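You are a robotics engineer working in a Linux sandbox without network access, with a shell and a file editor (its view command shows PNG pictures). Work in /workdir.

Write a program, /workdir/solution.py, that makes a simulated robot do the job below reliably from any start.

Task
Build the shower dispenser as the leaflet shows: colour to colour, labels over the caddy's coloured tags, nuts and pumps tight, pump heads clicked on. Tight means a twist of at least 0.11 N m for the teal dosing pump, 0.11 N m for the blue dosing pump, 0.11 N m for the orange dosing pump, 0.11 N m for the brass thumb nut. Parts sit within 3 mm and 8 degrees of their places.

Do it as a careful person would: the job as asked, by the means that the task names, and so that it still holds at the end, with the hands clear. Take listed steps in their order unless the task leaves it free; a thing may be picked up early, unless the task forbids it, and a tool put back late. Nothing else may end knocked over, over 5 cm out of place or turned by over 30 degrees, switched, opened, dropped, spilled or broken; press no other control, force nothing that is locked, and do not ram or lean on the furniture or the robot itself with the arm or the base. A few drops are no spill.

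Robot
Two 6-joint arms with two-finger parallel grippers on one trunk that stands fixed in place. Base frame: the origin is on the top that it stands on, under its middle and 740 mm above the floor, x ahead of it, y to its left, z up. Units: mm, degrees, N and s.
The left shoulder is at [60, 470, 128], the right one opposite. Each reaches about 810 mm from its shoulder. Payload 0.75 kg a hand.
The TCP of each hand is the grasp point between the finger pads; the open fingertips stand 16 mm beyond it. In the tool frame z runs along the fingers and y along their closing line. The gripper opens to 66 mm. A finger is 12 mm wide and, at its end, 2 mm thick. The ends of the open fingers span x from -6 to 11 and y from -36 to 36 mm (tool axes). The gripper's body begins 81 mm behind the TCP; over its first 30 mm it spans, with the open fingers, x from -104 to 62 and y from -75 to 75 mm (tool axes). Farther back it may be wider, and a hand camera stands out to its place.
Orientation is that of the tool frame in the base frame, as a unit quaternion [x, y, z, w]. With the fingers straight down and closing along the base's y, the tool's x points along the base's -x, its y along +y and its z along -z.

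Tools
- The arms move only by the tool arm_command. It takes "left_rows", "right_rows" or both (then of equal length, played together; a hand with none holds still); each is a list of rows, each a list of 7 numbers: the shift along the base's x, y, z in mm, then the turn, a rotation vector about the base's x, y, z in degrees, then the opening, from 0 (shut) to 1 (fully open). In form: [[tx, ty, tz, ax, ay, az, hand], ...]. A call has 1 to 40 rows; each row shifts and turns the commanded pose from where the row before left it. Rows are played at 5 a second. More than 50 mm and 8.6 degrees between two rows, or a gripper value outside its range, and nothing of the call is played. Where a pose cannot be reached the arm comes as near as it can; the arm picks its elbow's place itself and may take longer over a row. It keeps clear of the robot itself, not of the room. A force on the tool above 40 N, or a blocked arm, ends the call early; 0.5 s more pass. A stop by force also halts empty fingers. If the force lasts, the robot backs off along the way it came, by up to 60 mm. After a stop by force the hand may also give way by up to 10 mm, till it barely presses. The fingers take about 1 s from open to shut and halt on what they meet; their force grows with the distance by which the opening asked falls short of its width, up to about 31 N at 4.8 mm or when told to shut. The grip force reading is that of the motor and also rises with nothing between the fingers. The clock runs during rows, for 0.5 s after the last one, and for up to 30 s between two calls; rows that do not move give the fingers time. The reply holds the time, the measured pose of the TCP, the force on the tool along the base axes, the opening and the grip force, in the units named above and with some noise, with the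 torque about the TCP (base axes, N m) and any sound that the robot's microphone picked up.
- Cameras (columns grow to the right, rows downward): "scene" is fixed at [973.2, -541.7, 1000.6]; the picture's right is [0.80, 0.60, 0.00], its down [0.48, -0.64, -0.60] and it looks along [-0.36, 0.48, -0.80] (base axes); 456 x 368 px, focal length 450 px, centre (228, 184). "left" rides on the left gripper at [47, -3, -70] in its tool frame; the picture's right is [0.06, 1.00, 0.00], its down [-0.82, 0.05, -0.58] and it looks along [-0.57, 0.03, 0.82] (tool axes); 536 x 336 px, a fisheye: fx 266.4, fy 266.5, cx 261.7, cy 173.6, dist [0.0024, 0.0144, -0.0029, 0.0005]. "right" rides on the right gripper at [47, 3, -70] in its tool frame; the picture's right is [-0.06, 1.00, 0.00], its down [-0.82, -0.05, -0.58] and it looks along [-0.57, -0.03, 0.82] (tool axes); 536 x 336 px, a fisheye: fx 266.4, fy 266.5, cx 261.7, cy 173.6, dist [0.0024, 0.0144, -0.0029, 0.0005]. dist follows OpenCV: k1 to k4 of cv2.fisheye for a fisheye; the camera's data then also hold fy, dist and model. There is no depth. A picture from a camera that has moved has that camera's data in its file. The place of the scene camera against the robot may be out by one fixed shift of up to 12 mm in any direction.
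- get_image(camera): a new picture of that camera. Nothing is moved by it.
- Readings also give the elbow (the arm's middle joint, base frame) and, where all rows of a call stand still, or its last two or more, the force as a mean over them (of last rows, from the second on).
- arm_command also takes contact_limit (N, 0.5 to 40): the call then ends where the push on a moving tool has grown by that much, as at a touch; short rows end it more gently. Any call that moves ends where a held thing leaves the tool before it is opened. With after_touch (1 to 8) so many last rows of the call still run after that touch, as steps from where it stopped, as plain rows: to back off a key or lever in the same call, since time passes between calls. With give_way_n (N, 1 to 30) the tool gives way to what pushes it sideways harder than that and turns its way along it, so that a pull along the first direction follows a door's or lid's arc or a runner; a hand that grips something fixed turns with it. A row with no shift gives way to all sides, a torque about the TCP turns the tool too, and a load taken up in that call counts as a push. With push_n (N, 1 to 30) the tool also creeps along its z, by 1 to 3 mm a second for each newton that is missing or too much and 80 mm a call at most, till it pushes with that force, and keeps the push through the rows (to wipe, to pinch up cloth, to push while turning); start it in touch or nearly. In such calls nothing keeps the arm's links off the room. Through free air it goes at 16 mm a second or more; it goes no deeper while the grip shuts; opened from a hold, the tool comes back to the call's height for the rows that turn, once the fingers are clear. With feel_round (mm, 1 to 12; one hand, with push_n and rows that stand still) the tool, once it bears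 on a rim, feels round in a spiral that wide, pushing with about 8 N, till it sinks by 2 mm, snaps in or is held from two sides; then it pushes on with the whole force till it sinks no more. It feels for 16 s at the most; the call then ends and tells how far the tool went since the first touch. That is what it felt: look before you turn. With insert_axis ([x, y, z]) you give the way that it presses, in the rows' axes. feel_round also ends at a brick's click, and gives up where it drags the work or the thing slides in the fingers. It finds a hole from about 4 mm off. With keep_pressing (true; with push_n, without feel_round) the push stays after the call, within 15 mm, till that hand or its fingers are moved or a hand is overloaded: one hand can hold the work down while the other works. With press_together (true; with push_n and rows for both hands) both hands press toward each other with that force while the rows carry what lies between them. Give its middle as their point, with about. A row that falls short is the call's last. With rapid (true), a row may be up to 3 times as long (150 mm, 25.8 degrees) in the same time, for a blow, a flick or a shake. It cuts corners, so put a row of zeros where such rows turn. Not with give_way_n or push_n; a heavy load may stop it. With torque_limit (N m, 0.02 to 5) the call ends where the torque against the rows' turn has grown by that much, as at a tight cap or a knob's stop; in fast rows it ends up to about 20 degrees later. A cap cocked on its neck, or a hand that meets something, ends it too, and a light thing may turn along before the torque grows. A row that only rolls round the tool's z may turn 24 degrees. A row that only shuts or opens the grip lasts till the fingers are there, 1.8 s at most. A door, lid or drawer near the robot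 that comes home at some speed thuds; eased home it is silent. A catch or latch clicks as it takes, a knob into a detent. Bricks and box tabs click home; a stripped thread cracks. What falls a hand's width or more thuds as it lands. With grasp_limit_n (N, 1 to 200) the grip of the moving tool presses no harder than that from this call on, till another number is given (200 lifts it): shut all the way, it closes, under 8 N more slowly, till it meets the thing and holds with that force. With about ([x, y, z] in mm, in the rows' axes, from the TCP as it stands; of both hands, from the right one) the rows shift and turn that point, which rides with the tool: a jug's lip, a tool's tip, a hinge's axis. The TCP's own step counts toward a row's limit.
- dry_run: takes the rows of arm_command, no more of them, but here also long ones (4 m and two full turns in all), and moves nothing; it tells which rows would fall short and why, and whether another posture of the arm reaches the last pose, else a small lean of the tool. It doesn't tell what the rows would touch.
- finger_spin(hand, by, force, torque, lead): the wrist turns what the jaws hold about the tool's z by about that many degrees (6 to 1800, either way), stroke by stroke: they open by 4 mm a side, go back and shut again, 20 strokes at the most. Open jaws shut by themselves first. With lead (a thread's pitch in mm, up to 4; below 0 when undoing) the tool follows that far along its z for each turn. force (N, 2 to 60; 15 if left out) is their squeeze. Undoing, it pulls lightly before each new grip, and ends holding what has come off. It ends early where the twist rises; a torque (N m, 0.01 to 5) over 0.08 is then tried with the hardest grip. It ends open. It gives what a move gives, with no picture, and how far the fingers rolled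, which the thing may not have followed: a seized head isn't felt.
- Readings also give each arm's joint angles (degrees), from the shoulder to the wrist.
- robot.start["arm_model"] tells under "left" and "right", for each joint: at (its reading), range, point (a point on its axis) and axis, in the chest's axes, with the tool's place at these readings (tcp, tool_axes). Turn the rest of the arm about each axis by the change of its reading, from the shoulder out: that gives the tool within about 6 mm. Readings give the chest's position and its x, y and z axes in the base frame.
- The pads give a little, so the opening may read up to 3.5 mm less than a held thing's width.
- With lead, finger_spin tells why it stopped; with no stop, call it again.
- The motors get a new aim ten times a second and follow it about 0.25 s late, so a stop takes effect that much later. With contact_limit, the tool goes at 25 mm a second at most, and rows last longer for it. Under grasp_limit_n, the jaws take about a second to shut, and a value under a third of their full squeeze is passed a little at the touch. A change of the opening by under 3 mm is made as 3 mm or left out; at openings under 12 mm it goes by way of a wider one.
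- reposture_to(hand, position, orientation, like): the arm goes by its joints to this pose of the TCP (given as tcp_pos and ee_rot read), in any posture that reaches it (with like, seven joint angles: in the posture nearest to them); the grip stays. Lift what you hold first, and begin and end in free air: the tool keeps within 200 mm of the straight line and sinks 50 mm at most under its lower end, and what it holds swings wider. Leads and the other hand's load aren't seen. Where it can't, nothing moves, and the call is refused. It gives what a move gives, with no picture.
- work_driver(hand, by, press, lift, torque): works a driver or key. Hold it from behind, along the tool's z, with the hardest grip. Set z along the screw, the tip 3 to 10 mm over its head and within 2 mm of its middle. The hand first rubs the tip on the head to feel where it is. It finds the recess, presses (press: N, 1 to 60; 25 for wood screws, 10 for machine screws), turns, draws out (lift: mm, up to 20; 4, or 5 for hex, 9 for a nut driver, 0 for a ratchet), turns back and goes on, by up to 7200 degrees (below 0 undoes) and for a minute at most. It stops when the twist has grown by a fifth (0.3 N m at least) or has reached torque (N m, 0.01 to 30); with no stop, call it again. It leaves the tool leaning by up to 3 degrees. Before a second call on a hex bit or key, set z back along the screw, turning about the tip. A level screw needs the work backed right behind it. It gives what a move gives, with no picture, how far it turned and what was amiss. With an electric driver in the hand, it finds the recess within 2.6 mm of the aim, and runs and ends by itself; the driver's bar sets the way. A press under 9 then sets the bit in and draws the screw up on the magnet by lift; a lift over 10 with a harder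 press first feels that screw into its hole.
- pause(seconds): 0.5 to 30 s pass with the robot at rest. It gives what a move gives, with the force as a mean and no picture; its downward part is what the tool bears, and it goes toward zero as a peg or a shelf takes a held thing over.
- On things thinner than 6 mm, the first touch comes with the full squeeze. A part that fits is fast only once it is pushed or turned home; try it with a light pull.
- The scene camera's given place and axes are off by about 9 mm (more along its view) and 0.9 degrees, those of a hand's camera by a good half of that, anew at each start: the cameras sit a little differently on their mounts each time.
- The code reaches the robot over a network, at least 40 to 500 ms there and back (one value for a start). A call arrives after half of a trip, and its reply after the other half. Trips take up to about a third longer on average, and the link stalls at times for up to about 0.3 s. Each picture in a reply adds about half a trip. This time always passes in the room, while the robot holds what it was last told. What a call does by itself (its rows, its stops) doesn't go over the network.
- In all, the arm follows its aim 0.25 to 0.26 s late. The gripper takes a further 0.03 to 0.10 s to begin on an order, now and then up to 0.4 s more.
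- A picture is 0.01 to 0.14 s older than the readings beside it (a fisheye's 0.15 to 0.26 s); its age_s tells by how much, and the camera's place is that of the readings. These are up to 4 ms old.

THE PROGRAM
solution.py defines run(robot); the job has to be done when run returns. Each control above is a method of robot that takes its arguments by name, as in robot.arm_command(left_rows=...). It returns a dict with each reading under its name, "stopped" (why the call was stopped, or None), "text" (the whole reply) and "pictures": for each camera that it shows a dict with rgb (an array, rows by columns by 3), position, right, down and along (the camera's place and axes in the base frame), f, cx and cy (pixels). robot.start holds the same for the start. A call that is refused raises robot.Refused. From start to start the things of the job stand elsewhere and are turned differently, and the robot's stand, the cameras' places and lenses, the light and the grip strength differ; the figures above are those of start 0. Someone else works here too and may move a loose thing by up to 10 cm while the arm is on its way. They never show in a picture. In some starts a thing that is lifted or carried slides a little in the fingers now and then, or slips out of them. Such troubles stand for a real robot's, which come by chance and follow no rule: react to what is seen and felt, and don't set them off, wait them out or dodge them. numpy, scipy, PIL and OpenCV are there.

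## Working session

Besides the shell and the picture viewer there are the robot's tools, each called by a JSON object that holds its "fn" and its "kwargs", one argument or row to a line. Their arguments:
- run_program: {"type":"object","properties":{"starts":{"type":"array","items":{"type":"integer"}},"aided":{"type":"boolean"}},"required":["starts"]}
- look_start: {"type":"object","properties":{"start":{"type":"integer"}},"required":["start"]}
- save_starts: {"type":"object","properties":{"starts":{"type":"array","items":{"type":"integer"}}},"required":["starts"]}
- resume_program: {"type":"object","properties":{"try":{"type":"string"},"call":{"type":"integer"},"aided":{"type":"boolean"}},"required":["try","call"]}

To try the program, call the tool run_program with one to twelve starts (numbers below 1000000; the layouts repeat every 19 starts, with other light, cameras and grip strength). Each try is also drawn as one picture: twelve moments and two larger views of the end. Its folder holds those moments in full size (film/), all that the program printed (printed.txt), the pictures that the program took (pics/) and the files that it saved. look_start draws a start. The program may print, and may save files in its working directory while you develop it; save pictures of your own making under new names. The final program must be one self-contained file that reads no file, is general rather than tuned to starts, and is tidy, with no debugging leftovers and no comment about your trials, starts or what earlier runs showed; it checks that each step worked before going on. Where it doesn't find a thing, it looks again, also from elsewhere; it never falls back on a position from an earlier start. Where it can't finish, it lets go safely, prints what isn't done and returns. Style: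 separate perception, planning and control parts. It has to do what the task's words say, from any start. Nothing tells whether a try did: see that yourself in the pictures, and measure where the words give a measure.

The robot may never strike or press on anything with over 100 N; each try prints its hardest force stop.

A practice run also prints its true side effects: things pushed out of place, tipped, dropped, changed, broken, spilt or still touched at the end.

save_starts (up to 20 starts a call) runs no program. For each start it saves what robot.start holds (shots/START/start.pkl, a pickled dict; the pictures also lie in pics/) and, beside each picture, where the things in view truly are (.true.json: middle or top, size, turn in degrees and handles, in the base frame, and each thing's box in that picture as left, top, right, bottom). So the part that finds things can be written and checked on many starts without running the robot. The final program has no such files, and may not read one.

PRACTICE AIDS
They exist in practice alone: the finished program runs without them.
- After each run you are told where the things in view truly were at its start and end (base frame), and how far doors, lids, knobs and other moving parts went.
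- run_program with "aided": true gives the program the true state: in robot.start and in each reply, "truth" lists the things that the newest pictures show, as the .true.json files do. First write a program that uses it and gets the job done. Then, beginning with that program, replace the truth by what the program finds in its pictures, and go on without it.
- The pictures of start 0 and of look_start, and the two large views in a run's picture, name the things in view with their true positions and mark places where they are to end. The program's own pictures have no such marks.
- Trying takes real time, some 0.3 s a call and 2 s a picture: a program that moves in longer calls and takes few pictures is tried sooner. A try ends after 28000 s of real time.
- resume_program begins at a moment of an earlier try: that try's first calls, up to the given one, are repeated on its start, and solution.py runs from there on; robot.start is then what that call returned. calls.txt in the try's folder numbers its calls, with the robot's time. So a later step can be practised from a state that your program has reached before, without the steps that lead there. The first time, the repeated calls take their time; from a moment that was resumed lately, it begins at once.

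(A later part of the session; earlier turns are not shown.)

{"fn": "run_program", "kwargs": {
  "starts": [2017,2018,2019,2023],
  "aided": true
}}

```text
start 2017: the program ran to its end; ended at 1566 s after 751 calls; force stops 0; side effects: none; picture: runs/040_start2017/film.png
truly, at the start (base frame, mm): dispenser caddy middle [480.0, -17.0, 64.0], turned 90.0 degrees; teal pump bottle middle [590.0, -295.0, 65.0], turned 93.0 degrees; blue pump bottle middle [508.0, -300.0, 65.0], turned 93.0 degrees; orange pump bottle middle [426.0, -305.0, 65.0], turned 93.0 degrees; locking bar middle [527.0, -419.0, 19.0], turned -177.0 degrees; teal dosing pump middle [398.0, 454.0, 15.0], turned -8.0 degrees; teal pump head middle [515.0, 254.0, 13.0], turned 90.0 degrees; blue dosing pump middle [344.0, 399.0, 15.0], turned 7.0 degrees; blue pump head middle [535.0, 308.0, 13.0], turned -40.0 degrees; orange dosing pump middle [351.0, 336.0, 15.0], turned -35.0 degrees; orange pump head middle [517.0, 379.0, 13.0], turned 126.0 degrees; brass thumb nut middle [585.0, 280.0, 12.0], turned 90.0 degrees; brass thumb nut middle [585.0, 360.0, 12.0], turned 90.0 degrees; pump parts tray middle [510.0, 320.0, 49.0], turned 90.0 degrees; dispenser leaflet middle [181.0, 31.0, 133.0], turned 84.0 degrees; pump bottle tray middle [523.0, -349.0, 8.0], turned 93.0 degrees
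truly, at the end (base frame, mm): dispenser caddy middle [330.0, 49.0, 64.0], turned 82.0 degrees; teal pump bottle middle [320.0, -16.0, 70.0], turned 82.0 degrees; blue pump bottle middle [330.0, 49.0, 70.0], turned 81.0 degrees; orange pump bottle middle [339.0, 115.0, 70.0], turned 81.0 degrees; locking bar middle [329.0, 50.0, 113.0], turned -98.0 degrees; teal dosing pump middle [320.0, -16.0, 93.0], turned 37.0 degrees; teal pump head middle [330.0, -17.0, 156.0], turned 82.0 degrees; blue dosing pump middle [330.0, 49.0, 93.0], turned 52.0 degrees; blue pump head middle [340.0, 48.0, 156.0], turned 81.0 degrees; orange dosing pump middle [339.0, 115.0, 93.0], turned 95.0 degrees; orange pump head middle [349.0, 113.0, 156.0], turned 81.0 degrees; brass thumb nut middle [346.0, 166.0, 124.0], turned 148.0 degrees; brass thumb nut middle [313.0, -68.0, 124.0], turned 93.0 degrees; pump parts tray middle [510.0, 320.0, 49.0], turned 90.0 degrees; pump bottle tray middle [523.0, -349.0, 8.0], turned 93.0 degrees
The first nut is screwed down; the wrist read 0.24 N m.
Setback: the second nut is not where it was.
The second nut is screwed down; the wrist read 0.30 N m.
The teal pump is screwed down; the wrist read 0.33 N m.
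The blue pump is screwed down; the wrist read 0.56 N m.
The orange pump is screwed down; the wrist read 0.32 N m.
The dispenser is built.

start 2018: the program ran to its end; ended at 1596 s after 849 calls; force stops 0; side effects: none; picture: runs/040_start2018/film.png
truly, at the start (base frame, mm): dispenser caddy middle [485.0, 0.0, 64.0], turned 90.0 degrees; teal pump bottle middle [580.0, -270.0, 65.0], turned 90.0 degrees; blue pump bottle middle [498.0, -301.0, 65.0], turned 169.0 degrees; orange pump bottle middle [416.0, -270.0, 65.0], turned 90.0 degrees; locking bar middle [510.0, -390.0, 19.0], turned 180.0 degrees; teal dosing pump middle [692.0, 209.0, 13.0], turned 57.0 degrees; teal pump head middle [515.0, 254.0, 13.0], turned 90.0 degrees; blue dosing pump middle [641.0, 310.0, 19.0], turned 133.0 degrees; blue pump head middle [463.0, 353.0, 13.0], turned -12.0 degrees; orange dosing pump middle [553.0, 196.0, 15.0], turned -134.0 degrees; orange pump head middle [515.0, 386.0, 13.0], turned 90.0 degrees; brass thumb nut middle [585.0, 280.0, 12.0], turned 90.0 degrees; brass thumb nut middle [585.0, 360.0, 12.0], turned 90.0 degrees; dispenser leaflet middle [180.0, 0.0, 133.0], turned 90.0 degrees; pump bottle tray middle [510.0, -320.0, 8.0], turned 90.0 degrees
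truly, at the end (base frame, mm): dispenser caddy middle [332.0, 57.0, 64.0], turned 87.0 degrees; teal pump bottle middle [329.0, -9.0, 70.0], turned 87.0 degrees; blue pump bottle middle [332.0, 56.0, 70.0], turned 87.0 degrees; orange pump bottle middle [335.0, 122.0, 70.0], turned 87.0 degrees; locking bar middle [332.0, 56.0, 113.0], turned 88.0 degrees; teal dosing pump middle [329.0, -9.0, 93.0], turned 85.0 degrees; teal pump head middle [339.0, -9.0, 156.0], turned 88.0 degrees; blue dosing pump middle [332.0, 56.0, 93.0], turned 115.0 degrees; blue pump head middle [342.0, 56.0, 156.0], turned 89.0 degrees; orange dosing pump middle [335.0, 122.0, 93.0], turned 89.0 degrees; orange pump head middle [346.0, 122.0, 156.0], turned 88.0 degrees; brass thumb nut middle [327.0, -61.0, 124.0], turned 25.0 degrees; brass thumb nut middle [337.0, 175.0, 124.0], turned 147.0 degrees; pump parts tray middle [510.0, 320.0, 49.0], turned 90.0 degrees; pump bottle tray middle [510.0, -320.0, 8.0], turned 90.0 degrees
The first nut is screwed down; the wrist read 0.38 N m.
The second nut is screwed down; the wrist read 0.35 N m.
The teal pump is screwed down; the wrist read 0.60 N m.
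The blue pump is screwed down; the wrist read 0.34 N m.
The orange pump is screwed down; the wrist read 0.42 N m.
Setback: the blue pump head sits askew.
The dispenser is built.

start 2019: the program ran to its end; ended at 1457 s after 752 calls; force stops 0; side effects: none; picture: runs/040_start2019/film.png
truly, at the start (base frame, mm): dispenser caddy middle [489.0, -8.0, 64.0], turned 99.0 degrees; teal pump bottle middle [600.0, -311.0, 65.0], turned 93.0 degrees; blue pump bottle middle [503.0, -314.0, 65.0], turned -174.0 degrees; orange pump bottle middle [437.0, -319.0, 65.0], turned 93.0 degrees; locking bar middle [537.0, -434.0, 19.0], turned -177.0 degrees; teal dosing pump middle [560.0, 438.0, 19.0], turned 79.0 degrees; teal pump head middle [484.0, 258.0, 13.0], turned 75.0 degrees; blue dosing pump middle [370.0, 410.0, 19.0], turned -162.0 degrees; blue pump head middle [455.0, 337.0, 13.0], turned -48.0 degrees; orange dosing pump middle [584.0, 215.0, 20.0], turned 151.0 degrees; orange pump head middle [498.0, 418.0, 13.0], turned 166.0 degrees; brass thumb nut middle [558.0, 264.0, 12.0], turned 75.0 degrees; brass thumb nut middle [579.0, 342.0, 12.0], turned 75.0 degrees; dispenser leaflet middle [204.0, 15.0, 133.0], turned 89.0 degrees; pump bottle tray middle [533.0, -364.0, 8.0], turned 93.0 degrees
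truly, at the end (base frame, mm): dispenser caddy middle [350.0, 28.0, 64.0], turned 88.0 degrees; teal pump bottle middle [348.0, -38.0, 70.0], turned 87.0 degrees; blue pump bottle middle [350.0, 28.0, 70.0], turned 88.0 degrees; orange pump bottle middle [353.0, 94.0, 70.0], turned 87.0 degrees; locking bar middle [351.0, 29.0, 113.0], turned -92.0 degrees; teal dosing pump middle [348.0, -38.0, 93.0], turned 54.0 degrees; teal pump head middle [358.0, -38.0, 156.0], turned 88.0 degrees; blue dosing pump middle [350.0, 28.0, 93.0], turned 62.0 degrees; blue pump head middle [360.0, 28.0, 156.0], turned 88.0 degrees; orange dosing pump middle [353.0, 94.0, 93.0], turned 173.0 degrees; orange pump head middle [364.0, 94.0, 156.0], turned 87.0 degrees; brass thumb nut middle [355.0, 146.0, 124.0], turned 151.0 degrees; brass thumb nut middle [346.0, -90.0, 124.0], turned 81.0 degrees; pump parts tray middle [495.0, 323.0, 49.0], turned 74.0 degrees; pump bottle tray middle [533.0, -364.0, 8.0], turned 93.0 degrees
The first nut is screwed down; the wrist read 0.42 N m.
The second nut is screwed down; the wrist read 0.38 N m.
The teal pump is screwed down; the wrist read 0.66 N m.
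The blue pump is screwed down; the wrist read 0.43 N m.
The orange pump is screwed down; the wrist read 0.37 N m.
The dispenser is built.

start 2023: the program ran to its end; ended at 2134 s after 949 calls; force stops 0; side effects: none; picture: runs/040_start2023/film.png
truly, at the start (base frame, mm): dispenser caddy middle [472.0, 27.0, 64.0], turned 66.0 degrees; teal pump bottle middle [598.0, -250.0, 65.0], turned 97.0 degrees; blue pump bottle middle [506.0, -293.0, 65.0], turned 5.0 degrees; orange pump bottle middle [435.0, -269.0, 65.0], turned 97.0 degrees; locking bar middle [543.0, -377.0, 19.0], turned -173.0 degrees; teal dosing pump middle [616.0, 328.0, 19.0], turned 175.0 degrees; teal pump head middle [527.0, 295.0, 13.0], turned 93.0 degrees; blue dosing pump middle [631.0, 483.0, 15.0], turned -110.0 degrees; blue pump head middle [532.0, 389.0, 13.0], turned -15.0 degrees; orange dosing pump middle [677.0, 398.0, 15.0], turned 169.0 degrees; orange pump head middle [488.0, 448.0, 13.0], turned 41.0 degrees; brass thumb nut middle [596.0, 324.0, 12.0], turned 93.0 degrees; brass thumb nut middle [592.0, 404.0, 12.0], turned 93.0 degrees; dispenser leaflet middle [183.0, 100.0, 133.0], turned 96.0 degrees; pump parts tray middle [519.0, 361.0, 49.0], turned 93.0 degrees; pump bottle tray middle [535.0, -308.0, 8.0], turned 97.0 degrees
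truly, at the end (base frame, mm): dispenser caddy middle [344.0, 33.0, 64.0], turned 86.0 degrees; teal pump bottle middle [339.0, -33.0, 70.0], turned 86.0 degrees; blue pump bottle middle [343.0, 33.0, 70.0], turned 86.0 degrees; orange pump bottle middle [348.0, 98.0, 70.0], turned 86.0 degrees; locking bar middle [344.0, 32.0, 113.0], turned -94.0 degrees; teal dosing pump middle [339.0, -33.0, 93.0], turned 148.0 degrees; teal pump head middle [349.0, -33.0, 156.0], turned 87.0 degrees; blue dosing pump middle [343.0, 33.0, 93.0], turned 40.0 degrees; blue pump head middle [354.0, 32.0, 156.0], turned 86.0 degrees; orange dosing pump middle [348.0, 98.0, 93.0], turned 86.0 degrees; orange pump head middle [355.0, 107.0, 162.0], turned 76.0 degrees; brass thumb nut middle [351.0, 150.0, 124.0], turned 173.0 degrees; brass thumb nut middle [336.0, -85.0, 124.0], turned -18.0 degrees; pump parts tray middle [518.0, 361.0, 49.0], turned 93.0 degrees; pump bottle tray middle [535.0, -308.0, 8.0], turned 97.0 degrees
The first nut is screwed down; the wrist read 0.40 N m.
The second nut is screwed down; the wrist read 0.41 N m.
The teal pump is screwed down; the wrist read 0.46 N m.
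The blue pump is screwed down; the wrist read 0.34 N m.
The orange pump is screwed down; the wrist read 0.43 N m.
Setback: the orange pump head does not click on.
Setback: the orange pump head does not click on.
Setback: the orange pump head sits askew.
Setback: the fingers missed the orange pump head.
Setback: the orange pump head cannot be found.
Setback: the orange pump head cannot be found.
on.py", line 2692, in attempt
    action(*arguments)
    ~~~~~~^^^^^^^^^^^^
  File "solution.py", line 2702, in work_on
    action(thing)
    ~~~~~~^^^^^^^
  File "solution.py", line 2649, in fit
    self.relocate(part)
    ~~~~~~~~~~~~~^^^^^^
  File "solution.py", line 2090, in relocate
    raise Setback(f"the {part.name} cannot be found")
<run_path>.Setback: the orange pump head cannot be found

Not done: orange pump head.
```

```bash
cd /workdir/runs; f=040_start2023/log.txt; n=$(grep -n "CHECKPOINT blue pump head" $f | head -1| cut -d: -f1); tail -n +$n $f | grep "^#" | cut -c1-200 | head -50;  f=040_start2018/log.txt; n=$(grep -n "SETBACK" $f | head -1| cut -d: -f1); sed -n "$((n-13)),$((n))p" $f | cut -c1-190; grep -A22 "CHECKPOINT orange pump head" $f | cut -c1-190 | head -18
```

```text
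#719 CHECKPOINT blue pump head t 1559.70 cpu 102
#719 plan orange pump head 13 27.70 inf (left 23 [-0.4 -0.5 -0.8]) None
#721 seen orange pump head left True [0.3 -0.7 0.3 -0.1 -0.0 0.8] 0.63
#723 arrived [0.6 -0.1 -0.9 -0.1 -0.3 0.1]
#724 gripped [0.0 -0.4 -1.9 -0.3 0.0 0.0] 21.60 23
#726 load True [-1.7 -0.1 0.4 3.2 -0.2 3.8] (0.72 0.40) 21.60
#726 plan orange pump head 1 0.00 inf (left 23.10 [-0.4 -0.5 -0.8]) None
#730 lookout [-20.0 1.3 -0.0] True [-0.3 0.4 0.9 0.3 0.0 0.3] 0.45
#734 settled 1 [-0.0 -0.3 -1.1 0.9 -0.1 -0.1] || true [ 66.7   2.9 161. ] yaw 0 tilt 1 caddy [344.0, 33.0] 86.0
#738 stirred [2.5 1.3 2.0 0.1 -0.1 0.7] || true [ 68.9   0.1 156. ] yaw 1 tilt 0 caddy [344.0, 33.0] 86.0
#742 pushed 12.00 [-1.7 0.7 22.4]  [-3.3 1.7 -3.3 0.9 1.0 0.1]
#743 wedged || true [ 70.6   4.2 157. ] yaw 0 tilt 15 caddy [344.0, 33.0] 86.0
#748 inspect orange pump head 1 True [68.5 0.8 153.0] -6.81 0.43 || true [ 70.6   4.2 157. ] yaw -1 tilt 19 caddy [344.0, 33.0] 86.0
#751 press left 0 5.30
#759 pushed 21.00 [-1.6 1.6 34.3]  [-0.3 0.3 -0.4 -0.1 0.2 -0.0]
#767 measured orange pump head [69.9 2.9 155.7 -2.4 10.1 3.3] 0.56
#769 inspect orange pump head 1 False [66.7 0.0 153.0] -0.00 0.00 || true [ 71.7   3.3 155. ] yaw 3 tilt 11 caddy [344.0, 33.0] 86.0
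#773 inspect orange pump head 2 False [66.7 -0.0 153.0] 0.00 0.14 || true [ 71.7   3.3 155. ] yaw 3 tilt 11 caddy [344.0, 33.0] 86.0
#777 inspect orange pump head 3 False [66.7 0.0 153.0] 0.00 0.00 || true [ 71.7   3.3 155. ] yaw 3 tilt 11 caddy [344.0, 33.0] 86.0
#777 measured orange pump head [70.3 2.6 155.9 -1.8 9.6 2.8] 0.58
#777 SETBACK the orange pump head does not click on
#788 press left 0 6.00
#798 pushed 27.00 [-0.8 2.1 35.0]  [-0.6 0.4 -0.4 -0.4 -0.1 -0.1]
#806 measured orange pump head [70.4 2.2 156.4 -3.5 9.1 2.8] 0.58
#808 inspect orange pump head 1 False [66.7 0.0 153.0] 0.00 0.00 || true [ 71.6   4.3 156. ] yaw 2 tilt 11 caddy [344.0, 33.0] 86.0
#812 inspect orange pump head 2 False [66.7 0.0 153.0] 0.00 0.12 || true [ 71.6   4.3 156. ] yaw 2 tilt 11 caddy [344.0, 33.0] 86.0
#816 inspect orange pump head 3 False [66.7 -0.0 153.0] -0.00 0.00 || true [ 71.6   4.3 156. ] yaw 2 tilt 11 caddy [344.0, 33.0] 86.0
#816 measured orange pump head [70.2 2.4 156.4 -3.5 9.2 2.6] 0.57
#816 SETBACK the orange pump head does not click on
#828 press left 0 6.00
#835 pushed 18.00 [0.4 0.5 34.8]  [-1.0 1.8 -1.9 0.7 0.3 -0.3]
#843 measured orange pump head [69.9 3.0 151.0 8.0 12.6 5.2] 0.31
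#845 inspect orange pump head 1 False [66.7 -0.0 153.0] -0.00 0.00 || true [ 73.6   4.4 153. ] yaw -7 tilt 48 caddy [344.0, 33.0] 86.0
#849 inspect orange pump head 2 False [66.7 0.0 153.0] -0.00 0.00 || true [ 73.6   4.4 153. ] yaw -7 tilt 48 caddy [344.0, 33.0] 86.0
#853 inspect orange pump head 3 False [66.7 0.0 153.0] 0.00 0.00 || true [ 73.6   4.4 153. ] yaw -7 tilt 48 caddy [344.0, 33.0] 86.0
#853 measured orange pump head [69.1 2.3 151.9 4.7 19.0 -0.6] 0.25
#853 SETBACK the orange pump head sits askew
#861 plan orange pump head 129 4.90 inf (left 23 [0.0 -0.0 -1.0]) None
#863 seen orange pump head left True [-1.4 3.7 4.5 9.6 -9.7 5.2] 0.21
#865 arrived [-0.3 -2.0 -0.5 0.3 0.2 0.0]
#867 gripped [-0.7 -0.5 -3.2 0.6 0.2 0.0] 26.00 23
#868 SETBACK the fingers missed the orange pump head
#879 relocate orange pump head False 0.00 False False || true [ 74.6   4.5 153. ] yaw -10 tilt 52 caddy [344.0, 33.0] 86.0
#904 relocate orange pump head True 0.00 False False || true [ 74.6   4.5 153. ] yaw -10 tilt 52 caddy [344.0, 33.0] 86.0
#904 SETBACK the orange pump head cannot be found
#929 relocate orange pump head True 0.00 False False || true [ 74.6   4.5 153. ] yaw -10 tilt 52 caddy [344.0, 33.0] 86.0
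#929 SETBACK the orange pump head cannot be found
#937 Traceback (most recent call last):
#939 end teal bottle || true [-66.2   0.4   9. ] yaw 0 tilt 0 caddy [344.0, 33.0] 86.0
#940 end blue bottle || true [-0.1  1.   9. ] yaw 0 tilt 0 caddy [344.0, 33.0] 86.0
#705 lookout [1.0 20.0 -0.1] True [-1.3 0.3 0.6 0.4 0.1 0.4] 0.39
#711 settled 2 [0.3 0.3 -2.1 0.6 0.4 -0.2] || true [  1.4   2.4 160. ] yaw 1 tilt 1 caddy [332.0, 57.0] 87.0
#715 stirred [0.8 0.4 1.4 0.2 0.1 0.2] || true [  2.5   1.4 156. ] yaw 2 tilt 1 caddy [332.0, 57.0] 87.0
#719 pushed 12.00 [1.5 -2.4 22.5]  [-0.6 0.6 -0.3 0.6 0.3 0.4]
#720 wedged || true [  3.4   2.5 156. ] yaw 2 tilt 0 caddy [332.0, 57.0] 87.0
#725 inspect blue pump head 1 True [0.8 0.1 153.0] 0.54 0.35 || true [  4.4   2.5 156. ] yaw 1 tilt 11 caddy [332.0, 57.0] 87.0
#728 press left 0 5.10
#737 pushed 24.00 [-6.7 6.4 33.7]  [-1.7 3.5 -1.5 0.8 0.5 0.0]
#745 measured blue pump head [1.8 2.5 151.6 -16.2 29.3 5.1] 0.57
#747 inspect blue pump head 1 False [0.0 -0.0 153.0] -0.00 0.00 || true [  6.4   3.6 154. ] yaw 0 tilt 36 caddy [332.0, 57.0] 87.0
#751 inspect blue pump head 2 False [0.0 0.0 153.0] 0.00 0.00 || true [  6.4   3.6 154. ] yaw 0 tilt 36 caddy [332.0, 57.0] 87.0
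#755 inspect blue pump head 3 False [-0.0 -0.0 153.0] 0.00 0.00 || true [  6.4   3.6 154. ] yaw 0 tilt 36 caddy [332.0, 57.0] 87.0
#755 measured blue pump head [1.7 2.1 151.9 -16.1 29.0 4.5] 0.58
#755 SETBACK the blue pump head sits askew
#807 CHECKPOINT orange pump head t 1545.80 cpu 110
#807 plan blue pump head 91 11.67 inf (left 23 [-0.0 -0.0 -1.0]) None
#809 seen blue pump head left True [3.2 -1.3 1.9 -3.1 -0.7 -1.0] 0.61
#811 arrived [0.2 2.4 -0.6 -0.1 -0.3 -0.1]
#813 gripped [-1.0 0.3 -1.6 -0.6 0.4 0.1] 21.90 23
#815 load True [0.6 0.0 -2.2 0.1 -0.9 1.2] (0.67 0.55) 21.90
#815 plan blue pump head 1 0.14 inf (left 23.40 [0.0 0.0 -1.0]) None
#819 lookout [16.8 -10.8 -0.0] True [0.6 -0.1 -0.0 0.0 0.2 -0.1] 0.46
#823 settled 1 [0.1 -0.4 -1.7 0.1 0.0 -0.0] || true [ -1.4  -0.8 160. ] yaw 1 tilt 1 caddy [332.0, 57.0] 87.0
#826 stirred [-2.0 0.3 -0.8 0.5 0.2 -0.1] || true [ -0.5   1.3 152. ] yaw 1 tilt 1 caddy [332.0, 57.0] 87.0
#830 pushed 12.00 [0.9 -1.9 19.5] heard: snap [1.7 -0.4 -6.8 0.4 0.1 0.1]
#831 wedged || true [ -0.5   0.3 147. ] yaw 2 tilt 1 caddy [332.0, 57.0] 87.0
#836 inspect blue pump head 1 True [-0.1 -0.1 146.9] 1.16 0.41 || true [ -0.5   0.3 147. ] yaw 2 tilt 0 caddy [332.0, 57.0] 87.0
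#836 CHECKPOINT blue pump head t 1590.40 cpu 112
#836 DONE
#838 end teal bottle || true [-66.1  -0.5   9. ] yaw 0 tilt 0 caddy [332.0, 57.0] 87.0
#839 end blue bottle || true [-1.  -0.1  9. ] yaw 0 tilt 0 caddy [332.0, 57.0] 87.0
#840 end orange bottle || true [65.1  0.4  9. ] yaw 0 tilt 0 caddy [332.0, 57.0] 87.0
```

```bash
cd /workdir/runs; cat > ../dev/st_h.py <<'E'
import glob,re,numpy as np,sys
def arr(s): return np.array(s.split(),float)
rows=[]
for f in sorted(sum([glob.glob('/workdir/runs/'+p+'/log.txt') for p in sys.argv[1:]],[])):
    cur={}
    for l in open(f):
        m=re.match(r'#(\d+) plan (\w+) pump head 1 \S+ \S+ \((\w+) (\S+) \[([^]]*)\]',l)
        if m: cur=dict(run=f.split('/')[-2],n=m[1],side=m[3][0],w=float(m[4]),dir=arr(m[5]))
        if not cur: continue
        m=re.match(r'#(\d+) (settled \d+|stirred) \[([^]]*)\] \|\| true \[([^]]*)\] yaw (\S+) tilt (\d+)',l)
        if m:
            t=arr(m[4]); t[0]-=round(t[0]/66)*66; cur[m[2].split()[0]]=(arr(m[3]),t,int(m[6]),m[1])
        m=re.match(r'#\d+ pushed (\S+) \[([^]]*)\] ([a-z: ]*)\[([^]]*)\]',l)
        if m: cur['push']=(arr(m[2]),'snap' in m[3],arr(m[4]))
        m=re.match(r'#\d+ wedged \|\| true \[([^]]*)\] yaw (\S+) tilt (\d+)',l)
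        if m and 'stirred' in cur and 'settled' in cur:
            cur['w']=(cur['w'],arr(m[1])[2],int(m[3])); rows.append(cur); cur={}
rows.sort(key=lambda r:-r['stirred'][0][2])
F=lambda a:' '.join(f'{v:5.1f}' for v in a)
for r in rows[:34]: print(f"{r['run']:14s}{r['stirred'][3]:4s}{r['side']} aim {F(r['settled'][1][:2])} bel {F(r['stirred'][0][:3])} true {F(r['stirred'][1])} push {F(r['push'][2][:3])} {int(r['push'][1])} {r['w']}")
print(len(rows)); A=np.array([r['settled'][1][:2] for r in rows]); print(A.mean(0),A.std(0))
D=np.array([(r['stirred'][0][2],r['stirred'][1][2]-153) for r in rows]); print(np.percentile(D,[0,5,25,50,75,95,100],axis=0).T,(D[:,0]-D[:,1]).mean(),(D[:,0]-D[:,1]).std())
print('no snap'); 
for r in rows:
    if not r['push'][1]: print(f"({r['stirred'][0][2]+r['push'][2][2]:.1f} {r['push'][2][2]:.1f} z{r['w'][1]:.0f} t{r['w'][2]})",end=' ')
E
python ../dev/st_h.py '03*' '04*'
```

```text
031_start383  705 l aim  -0.9   0.9 bel  -0.6   1.7   4.0 true   1.1   1.3 156.0 push  -0.3   0.7  -0.6 0 (23.4, np.float64(156.0), 1)
040_start2023 738 l aim   0.7   2.9 bel   2.5   1.3   2.0 true   2.9   0.1 156.0 push  -3.3   1.7  -3.3 0 (23.1, np.float64(157.0), 15)
034_start396  749 l aim   0.2  -0.6 bel   0.1  -0.0   1.4 true  -0.8  -0.7 153.0 push   0.2  -0.1  -2.2 0 (23.1, np.float64(150.0), 0)
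040_start2018 715 l aim   1.4   2.4 bel   0.8   0.4   1.4 true   2.5   1.4 156.0 push  -0.6   0.6  -0.3 0 (23.2, np.float64(156.0), 0)
036_start411  623 l aim   0.5   2.0 bel  -1.5   1.1   1.3 true   1.3   3.1 155.0 push  -1.7   1.6  -6.4 0 (23.3, np.float64(156.0), 30)
034_start396  708 l aim  -0.6   0.1 bel  -0.1   1.0   0.9 true   0.3   1.2 153.0 push   0.5  -0.7  -6.6 1 (23.3, np.float64(147.0), 1)
030_start15   679 l aim   0.5   1.6 bel  -1.1   0.4   0.8 true   0.5   1.6 154.0 push   0.8   0.1  -7.8 1 (23.1, np.float64(147.0), 1)
030_start13   721 l aim  -2.3   0.2 bel   0.1  -1.4   0.7 true  -2.3   0.2 153.0 push   0.1   1.3  -4.5 0 (23.3, np.float64(148.0), 1)
033_start386  721 l aim   0.5   0.3 bel  -0.8   1.7   0.5 true   1.5   1.4 152.0 push   0.4  -0.4  -5.7 1 (23.2, np.float64(147.0), 1)
033_start397  730 l aim   0.1  -0.8 bel  -0.6  -0.7   0.5 true  -0.9  -0.7 153.0 push   0.3   0.2  -3.1 0 (23.3, np.float64(150.0), 0)
030_start30   891 l aim  -1.1  -0.2 bel  -0.7  -0.1   0.4 true  -1.1  -0.2 152.0 push   0.2   0.1  -5.9 1 (23.3, np.float64(147.0), 1)
036_start409  771 l aim   0.1   0.0 bel  -1.1  -0.3   0.4 true   0.1   1.0 153.0 push   1.1  -0.4  -6.1 1 (23.3, np.float64(147.0), 1)
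039_start2001 739 l aim   0.7   0.3 bel  -1.4   0.4   0.4 true   0.6   1.3 153.0 push   0.7   0.2  -6.0 1 (23.5, np.float64(147.0), 1)
030_start30   682 l aim   0.4   1.7 bel  -1.2   1.0   0.3 true   0.4   1.7 153.0 push   0.1   0.2  -3.8 0 (23.3, np.float64(149.0), 1)
032_start380  712 l aim   0.5   0.3 bel  -0.2   1.2   0.2 true   1.5   0.4 153.0 push   0.2  -1.3  -2.8 0 (23.3, np.float64(151.0), 1)
036_start406  722 l aim   1.2  -0.5 bel  -1.4   0.2   0.2 true   0.2   1.5 152.0 push   1.1   0.3  -5.1 1 (23.3, np.float64(147.0), 1)
030_start10   803 l aim  -0.3   0.2 bel   0.0   0.5   0.1 true   0.7   0.4 153.0 push  -0.0  -0.4  -5.8 1 (23.4, np.float64(147.0), 0)
030_start13   693 l aim  -0.2   0.1 bel  -1.0   0.3   0.1 true   0.6   1.3 152.0 push   1.1   0.3  -5.9 1 (23.3, np.float64(147.0), 0)
030_start30   861 l aim   0.7   0.3 bel  -0.2   0.6   0.1 true   0.7   0.3 153.0 push  -0.3  -0.6  -6.2 1 (22.9, np.float64(147.0), 0)
031_start389  836 l aim  -0.2   0.3 bel   1.2  -0.3   0.1 true  -1.2  -0.7 153.0 push  -0.9   1.2  -6.1 1 (22.9, np.float64(147.0), 1)
034_start398  698 l aim   0.1   0.3 bel   0.2  -0.1   0.1 true   1.0   0.4 153.0 push   0.2  -0.2  -2.8 0 (23.3, np.float64(150.0), 1)
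034_start398  744 l aim   0.4   0.2 bel  -0.9  -0.3   0.1 true   0.3   1.2 152.0 push   0.6  -0.1  -7.4 1 (23.3, np.float64(147.0), 3)
040_start2023 709 l aim  -0.4   1.3 bel  -1.7  -0.1   0.1 true  -0.4   2.2 152.0 push   1.2   0.3  -6.0 1 (23.3, np.float64(147.0), 1)
030_start12   728 l aim   0.1   0.0 bel  -0.5  -0.6   0.0 true  -0.9   0.9 153.0 push   0.4   0.2  -6.4 1 (23.3, np.float64(147.0), 1)
030_start40   678 l aim  -1.2  -0.5 bel   0.9   0.4   0.0 true  -1.2  -0.5 153.0 push  -1.4   2.6  -6.2 1 (23.3, np.float64(147.0), 1)
032_start388  614 l aim  -0.6  -0.2 bel   0.5   1.2  -0.0 true   0.4  -0.3 153.0 push  -0.6   0.0  -6.7 1 (23.5, np.float64(147.0), 0)
040_start2017 647 l aim  -0.2  -0.0 bel  -0.8   1.5  -0.0 true   0.6   1.1 153.0 push   0.5   0.6  -2.6 0 (43.6, np.float64(150.0), 2)
030_start7    681 l aim  -0.2   0.9 bel  -0.0   0.3  -0.1 true  -0.1  -0.1 153.0 push   0.4  -0.3  -2.2 0 (23.2, np.float64(150.0), 0)
032_start381  710 l aim   0.6   0.3 bel  -0.9   0.6  -0.1 true   0.6   0.3 153.0 push   0.4   0.3  -8.0 1 (23.3, np.float64(148.0), 4)
032_start381  744 l aim  -0.3  -1.6 bel  -0.0  -0.8  -0.1 true  -1.3  -1.7 153.0 push   0.2   0.3  -6.2 1 (23.3, np.float64(147.0), 1)
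033_start384  657 l aim  -1.3   0.2 bel  -0.3  -0.8  -0.1 true  -1.3   0.2 153.0 push   0.1   1.0  -4.7 0 (43.7, np.float64(148.0), 4)
030_start40   757 l aim  -0.2  -0.9 bel  -0.3   0.2  -0.2 true  -0.2  -0.9 152.0 push  -0.2   0.2  -6.3 1 (23.3, np.float64(147.0), 0)
034_start385  838 l aim  -2.4  -0.8 bel   0.3   0.7  -0.2 true  -1.4  -1.8 153.0 push  -1.5   1.3  -2.1 0 (23.4, np.float64(151.0), 1)
034_start394  692 l aim  -0.5   0.3 bel   0.0  -1.7  -0.2 true  -1.5   0.2 153.0 push  -0.0   1.3  -6.9 1 (23.3, np.float64(147.0), 1)
100
[-0.167  0.084] [0.74767038 0.87974087]
[[-3.   -1.8  -1.1  -0.5   0.    0.92  4.  ]
 [-2.   -1.   -1.    0.    0.    0.05  3.  ]] -0.156 0.7932616214087255
no snap
(3.4 -0.6 z156 t1) (-1.3 -3.3 z157 t15) (-0.8 -2.2 z150 t0) (1.1 -0.3 z156 t0) (-5.1 -6.4 z156 t30) (-3.8 -4.5 z148 t1) (-2.6 -3.1 z150 t0) (-3.5 -3.8 z149 t1) (-2.6 -2.8 z151 t1) (-2.7 -2.8 z150 t1) (-2.6 -2.6 z150 t2) (-2.3 -2.2 z150 t0) (-4.8 -4.7 z148 t4) (-2.3 -2.1 z151 t1) (-3.2 -2.9 z150 t0) (-3.1 -2.7 z151 t1) (-3.0 -2.5 z150 t1) (-2.6 -2.0 z151 t1) (-2.9 -2.3 z151 t0) (-3.6 -2.8 z150 t1) (-2.3 -1.4 z150 t1) (-3.4 -2.4 z150 t1) (-3.2 -1.9 z151 t2) (-5.7 -4.4 z147 t0) (-4.0 -2.5 z150 t2) (-5.9 -4.3 z150 t4) (-4.7 -1.9 z151 t1) (-5.4 -2.5 z150 t1) 
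```

```bash
cd /workdir/dev && ls && wc -l *.py | tail -40
```

```text
build.py
cache1.py
calib.py
cam0.py
camera.py
control.py
crop.py
devlib.py
e1.py
e2.py
e3.py
ed.py
explore_lib.py
eyes.py
f1.py
f2.py
f3.py
f4.py
f5.py
f6.py
f7.py
fake.py
final.sh
geo.py
grasp.py
head.txt
job.py
kin.py
lg
m1.py
m2.py
m3.py
m4.py
m5.py
m_a.py
m_b.py
m_c.py
m_f.py
m_id.py
m_survey.py
main.py
meas.py
mk.sh
names.py
old
plan.py
room.py
shapes.py
shapes0.py
sheet.py
spy.py
st1.py
st_h.py
strip.py
t1.py
t12.py
t13.py
t14.py
t15.py
t16.py
t17.py
t18.py
t2.py
t3.py
t4.py
t5.py
t6.py
t7.py
t8.py
t9.py
t_385.py
ta1.py
ta2.py
ta3.py
tb1.py
tb2.py
tb3.py
tb4.py
tb5.py
tb6.py
tc.py
tf1.py
tg1.py
tg10.py
tg2.py
tg3.py
tg4.py
tg5.py
tg6.py
tg7.py
tg8.py
tg9.py
th1.py
things.py
things0.py
ti1.py
ti2.py
ti3.py
tj1.py
tk1.py
tm1.py
tn1.py
tn2.py
tn3.py
top.py
tp1.py
tp2.py
tp3.py
tp4.py
tp5.py
tp6.py
tq1.py
truthlib.py
ts1.py
ts2.py
ts3.py
tw1.py
tx.py
v1.py
v2.py
    16 tf1.py
    19 tg1.py
    11 tg10.py
    12 tg2.py
    21 tg3.py
    17 tg4.py
    24 tg5.py
     9 tg6.py
     7 tg7.py
    20 tg8.py
    27 tg9.py
    13 th1.py
   257 things.py
    57 things0.py
    16 ti1.py
     8 ti2.py
    23 ti3.py
    17 tj1.py
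    15 tk1.py
    17 tm1.py
     7 tn1.py
    10 tn2.py
     7 tn3.py
    11 top.py
    12 tp1.py
    11 tp2.py
    10 tp3.py
     8 tp4.py
    16 tp5.py
    14 tp6.py
     4 tq1.py
    15 truthlib.py
    12 ts1.py
    10 ts2.py
    10 ts3.py
    13 tw1.py
     4 tx.py
    11 v1.py
     2 v2.py
  4854 total
```

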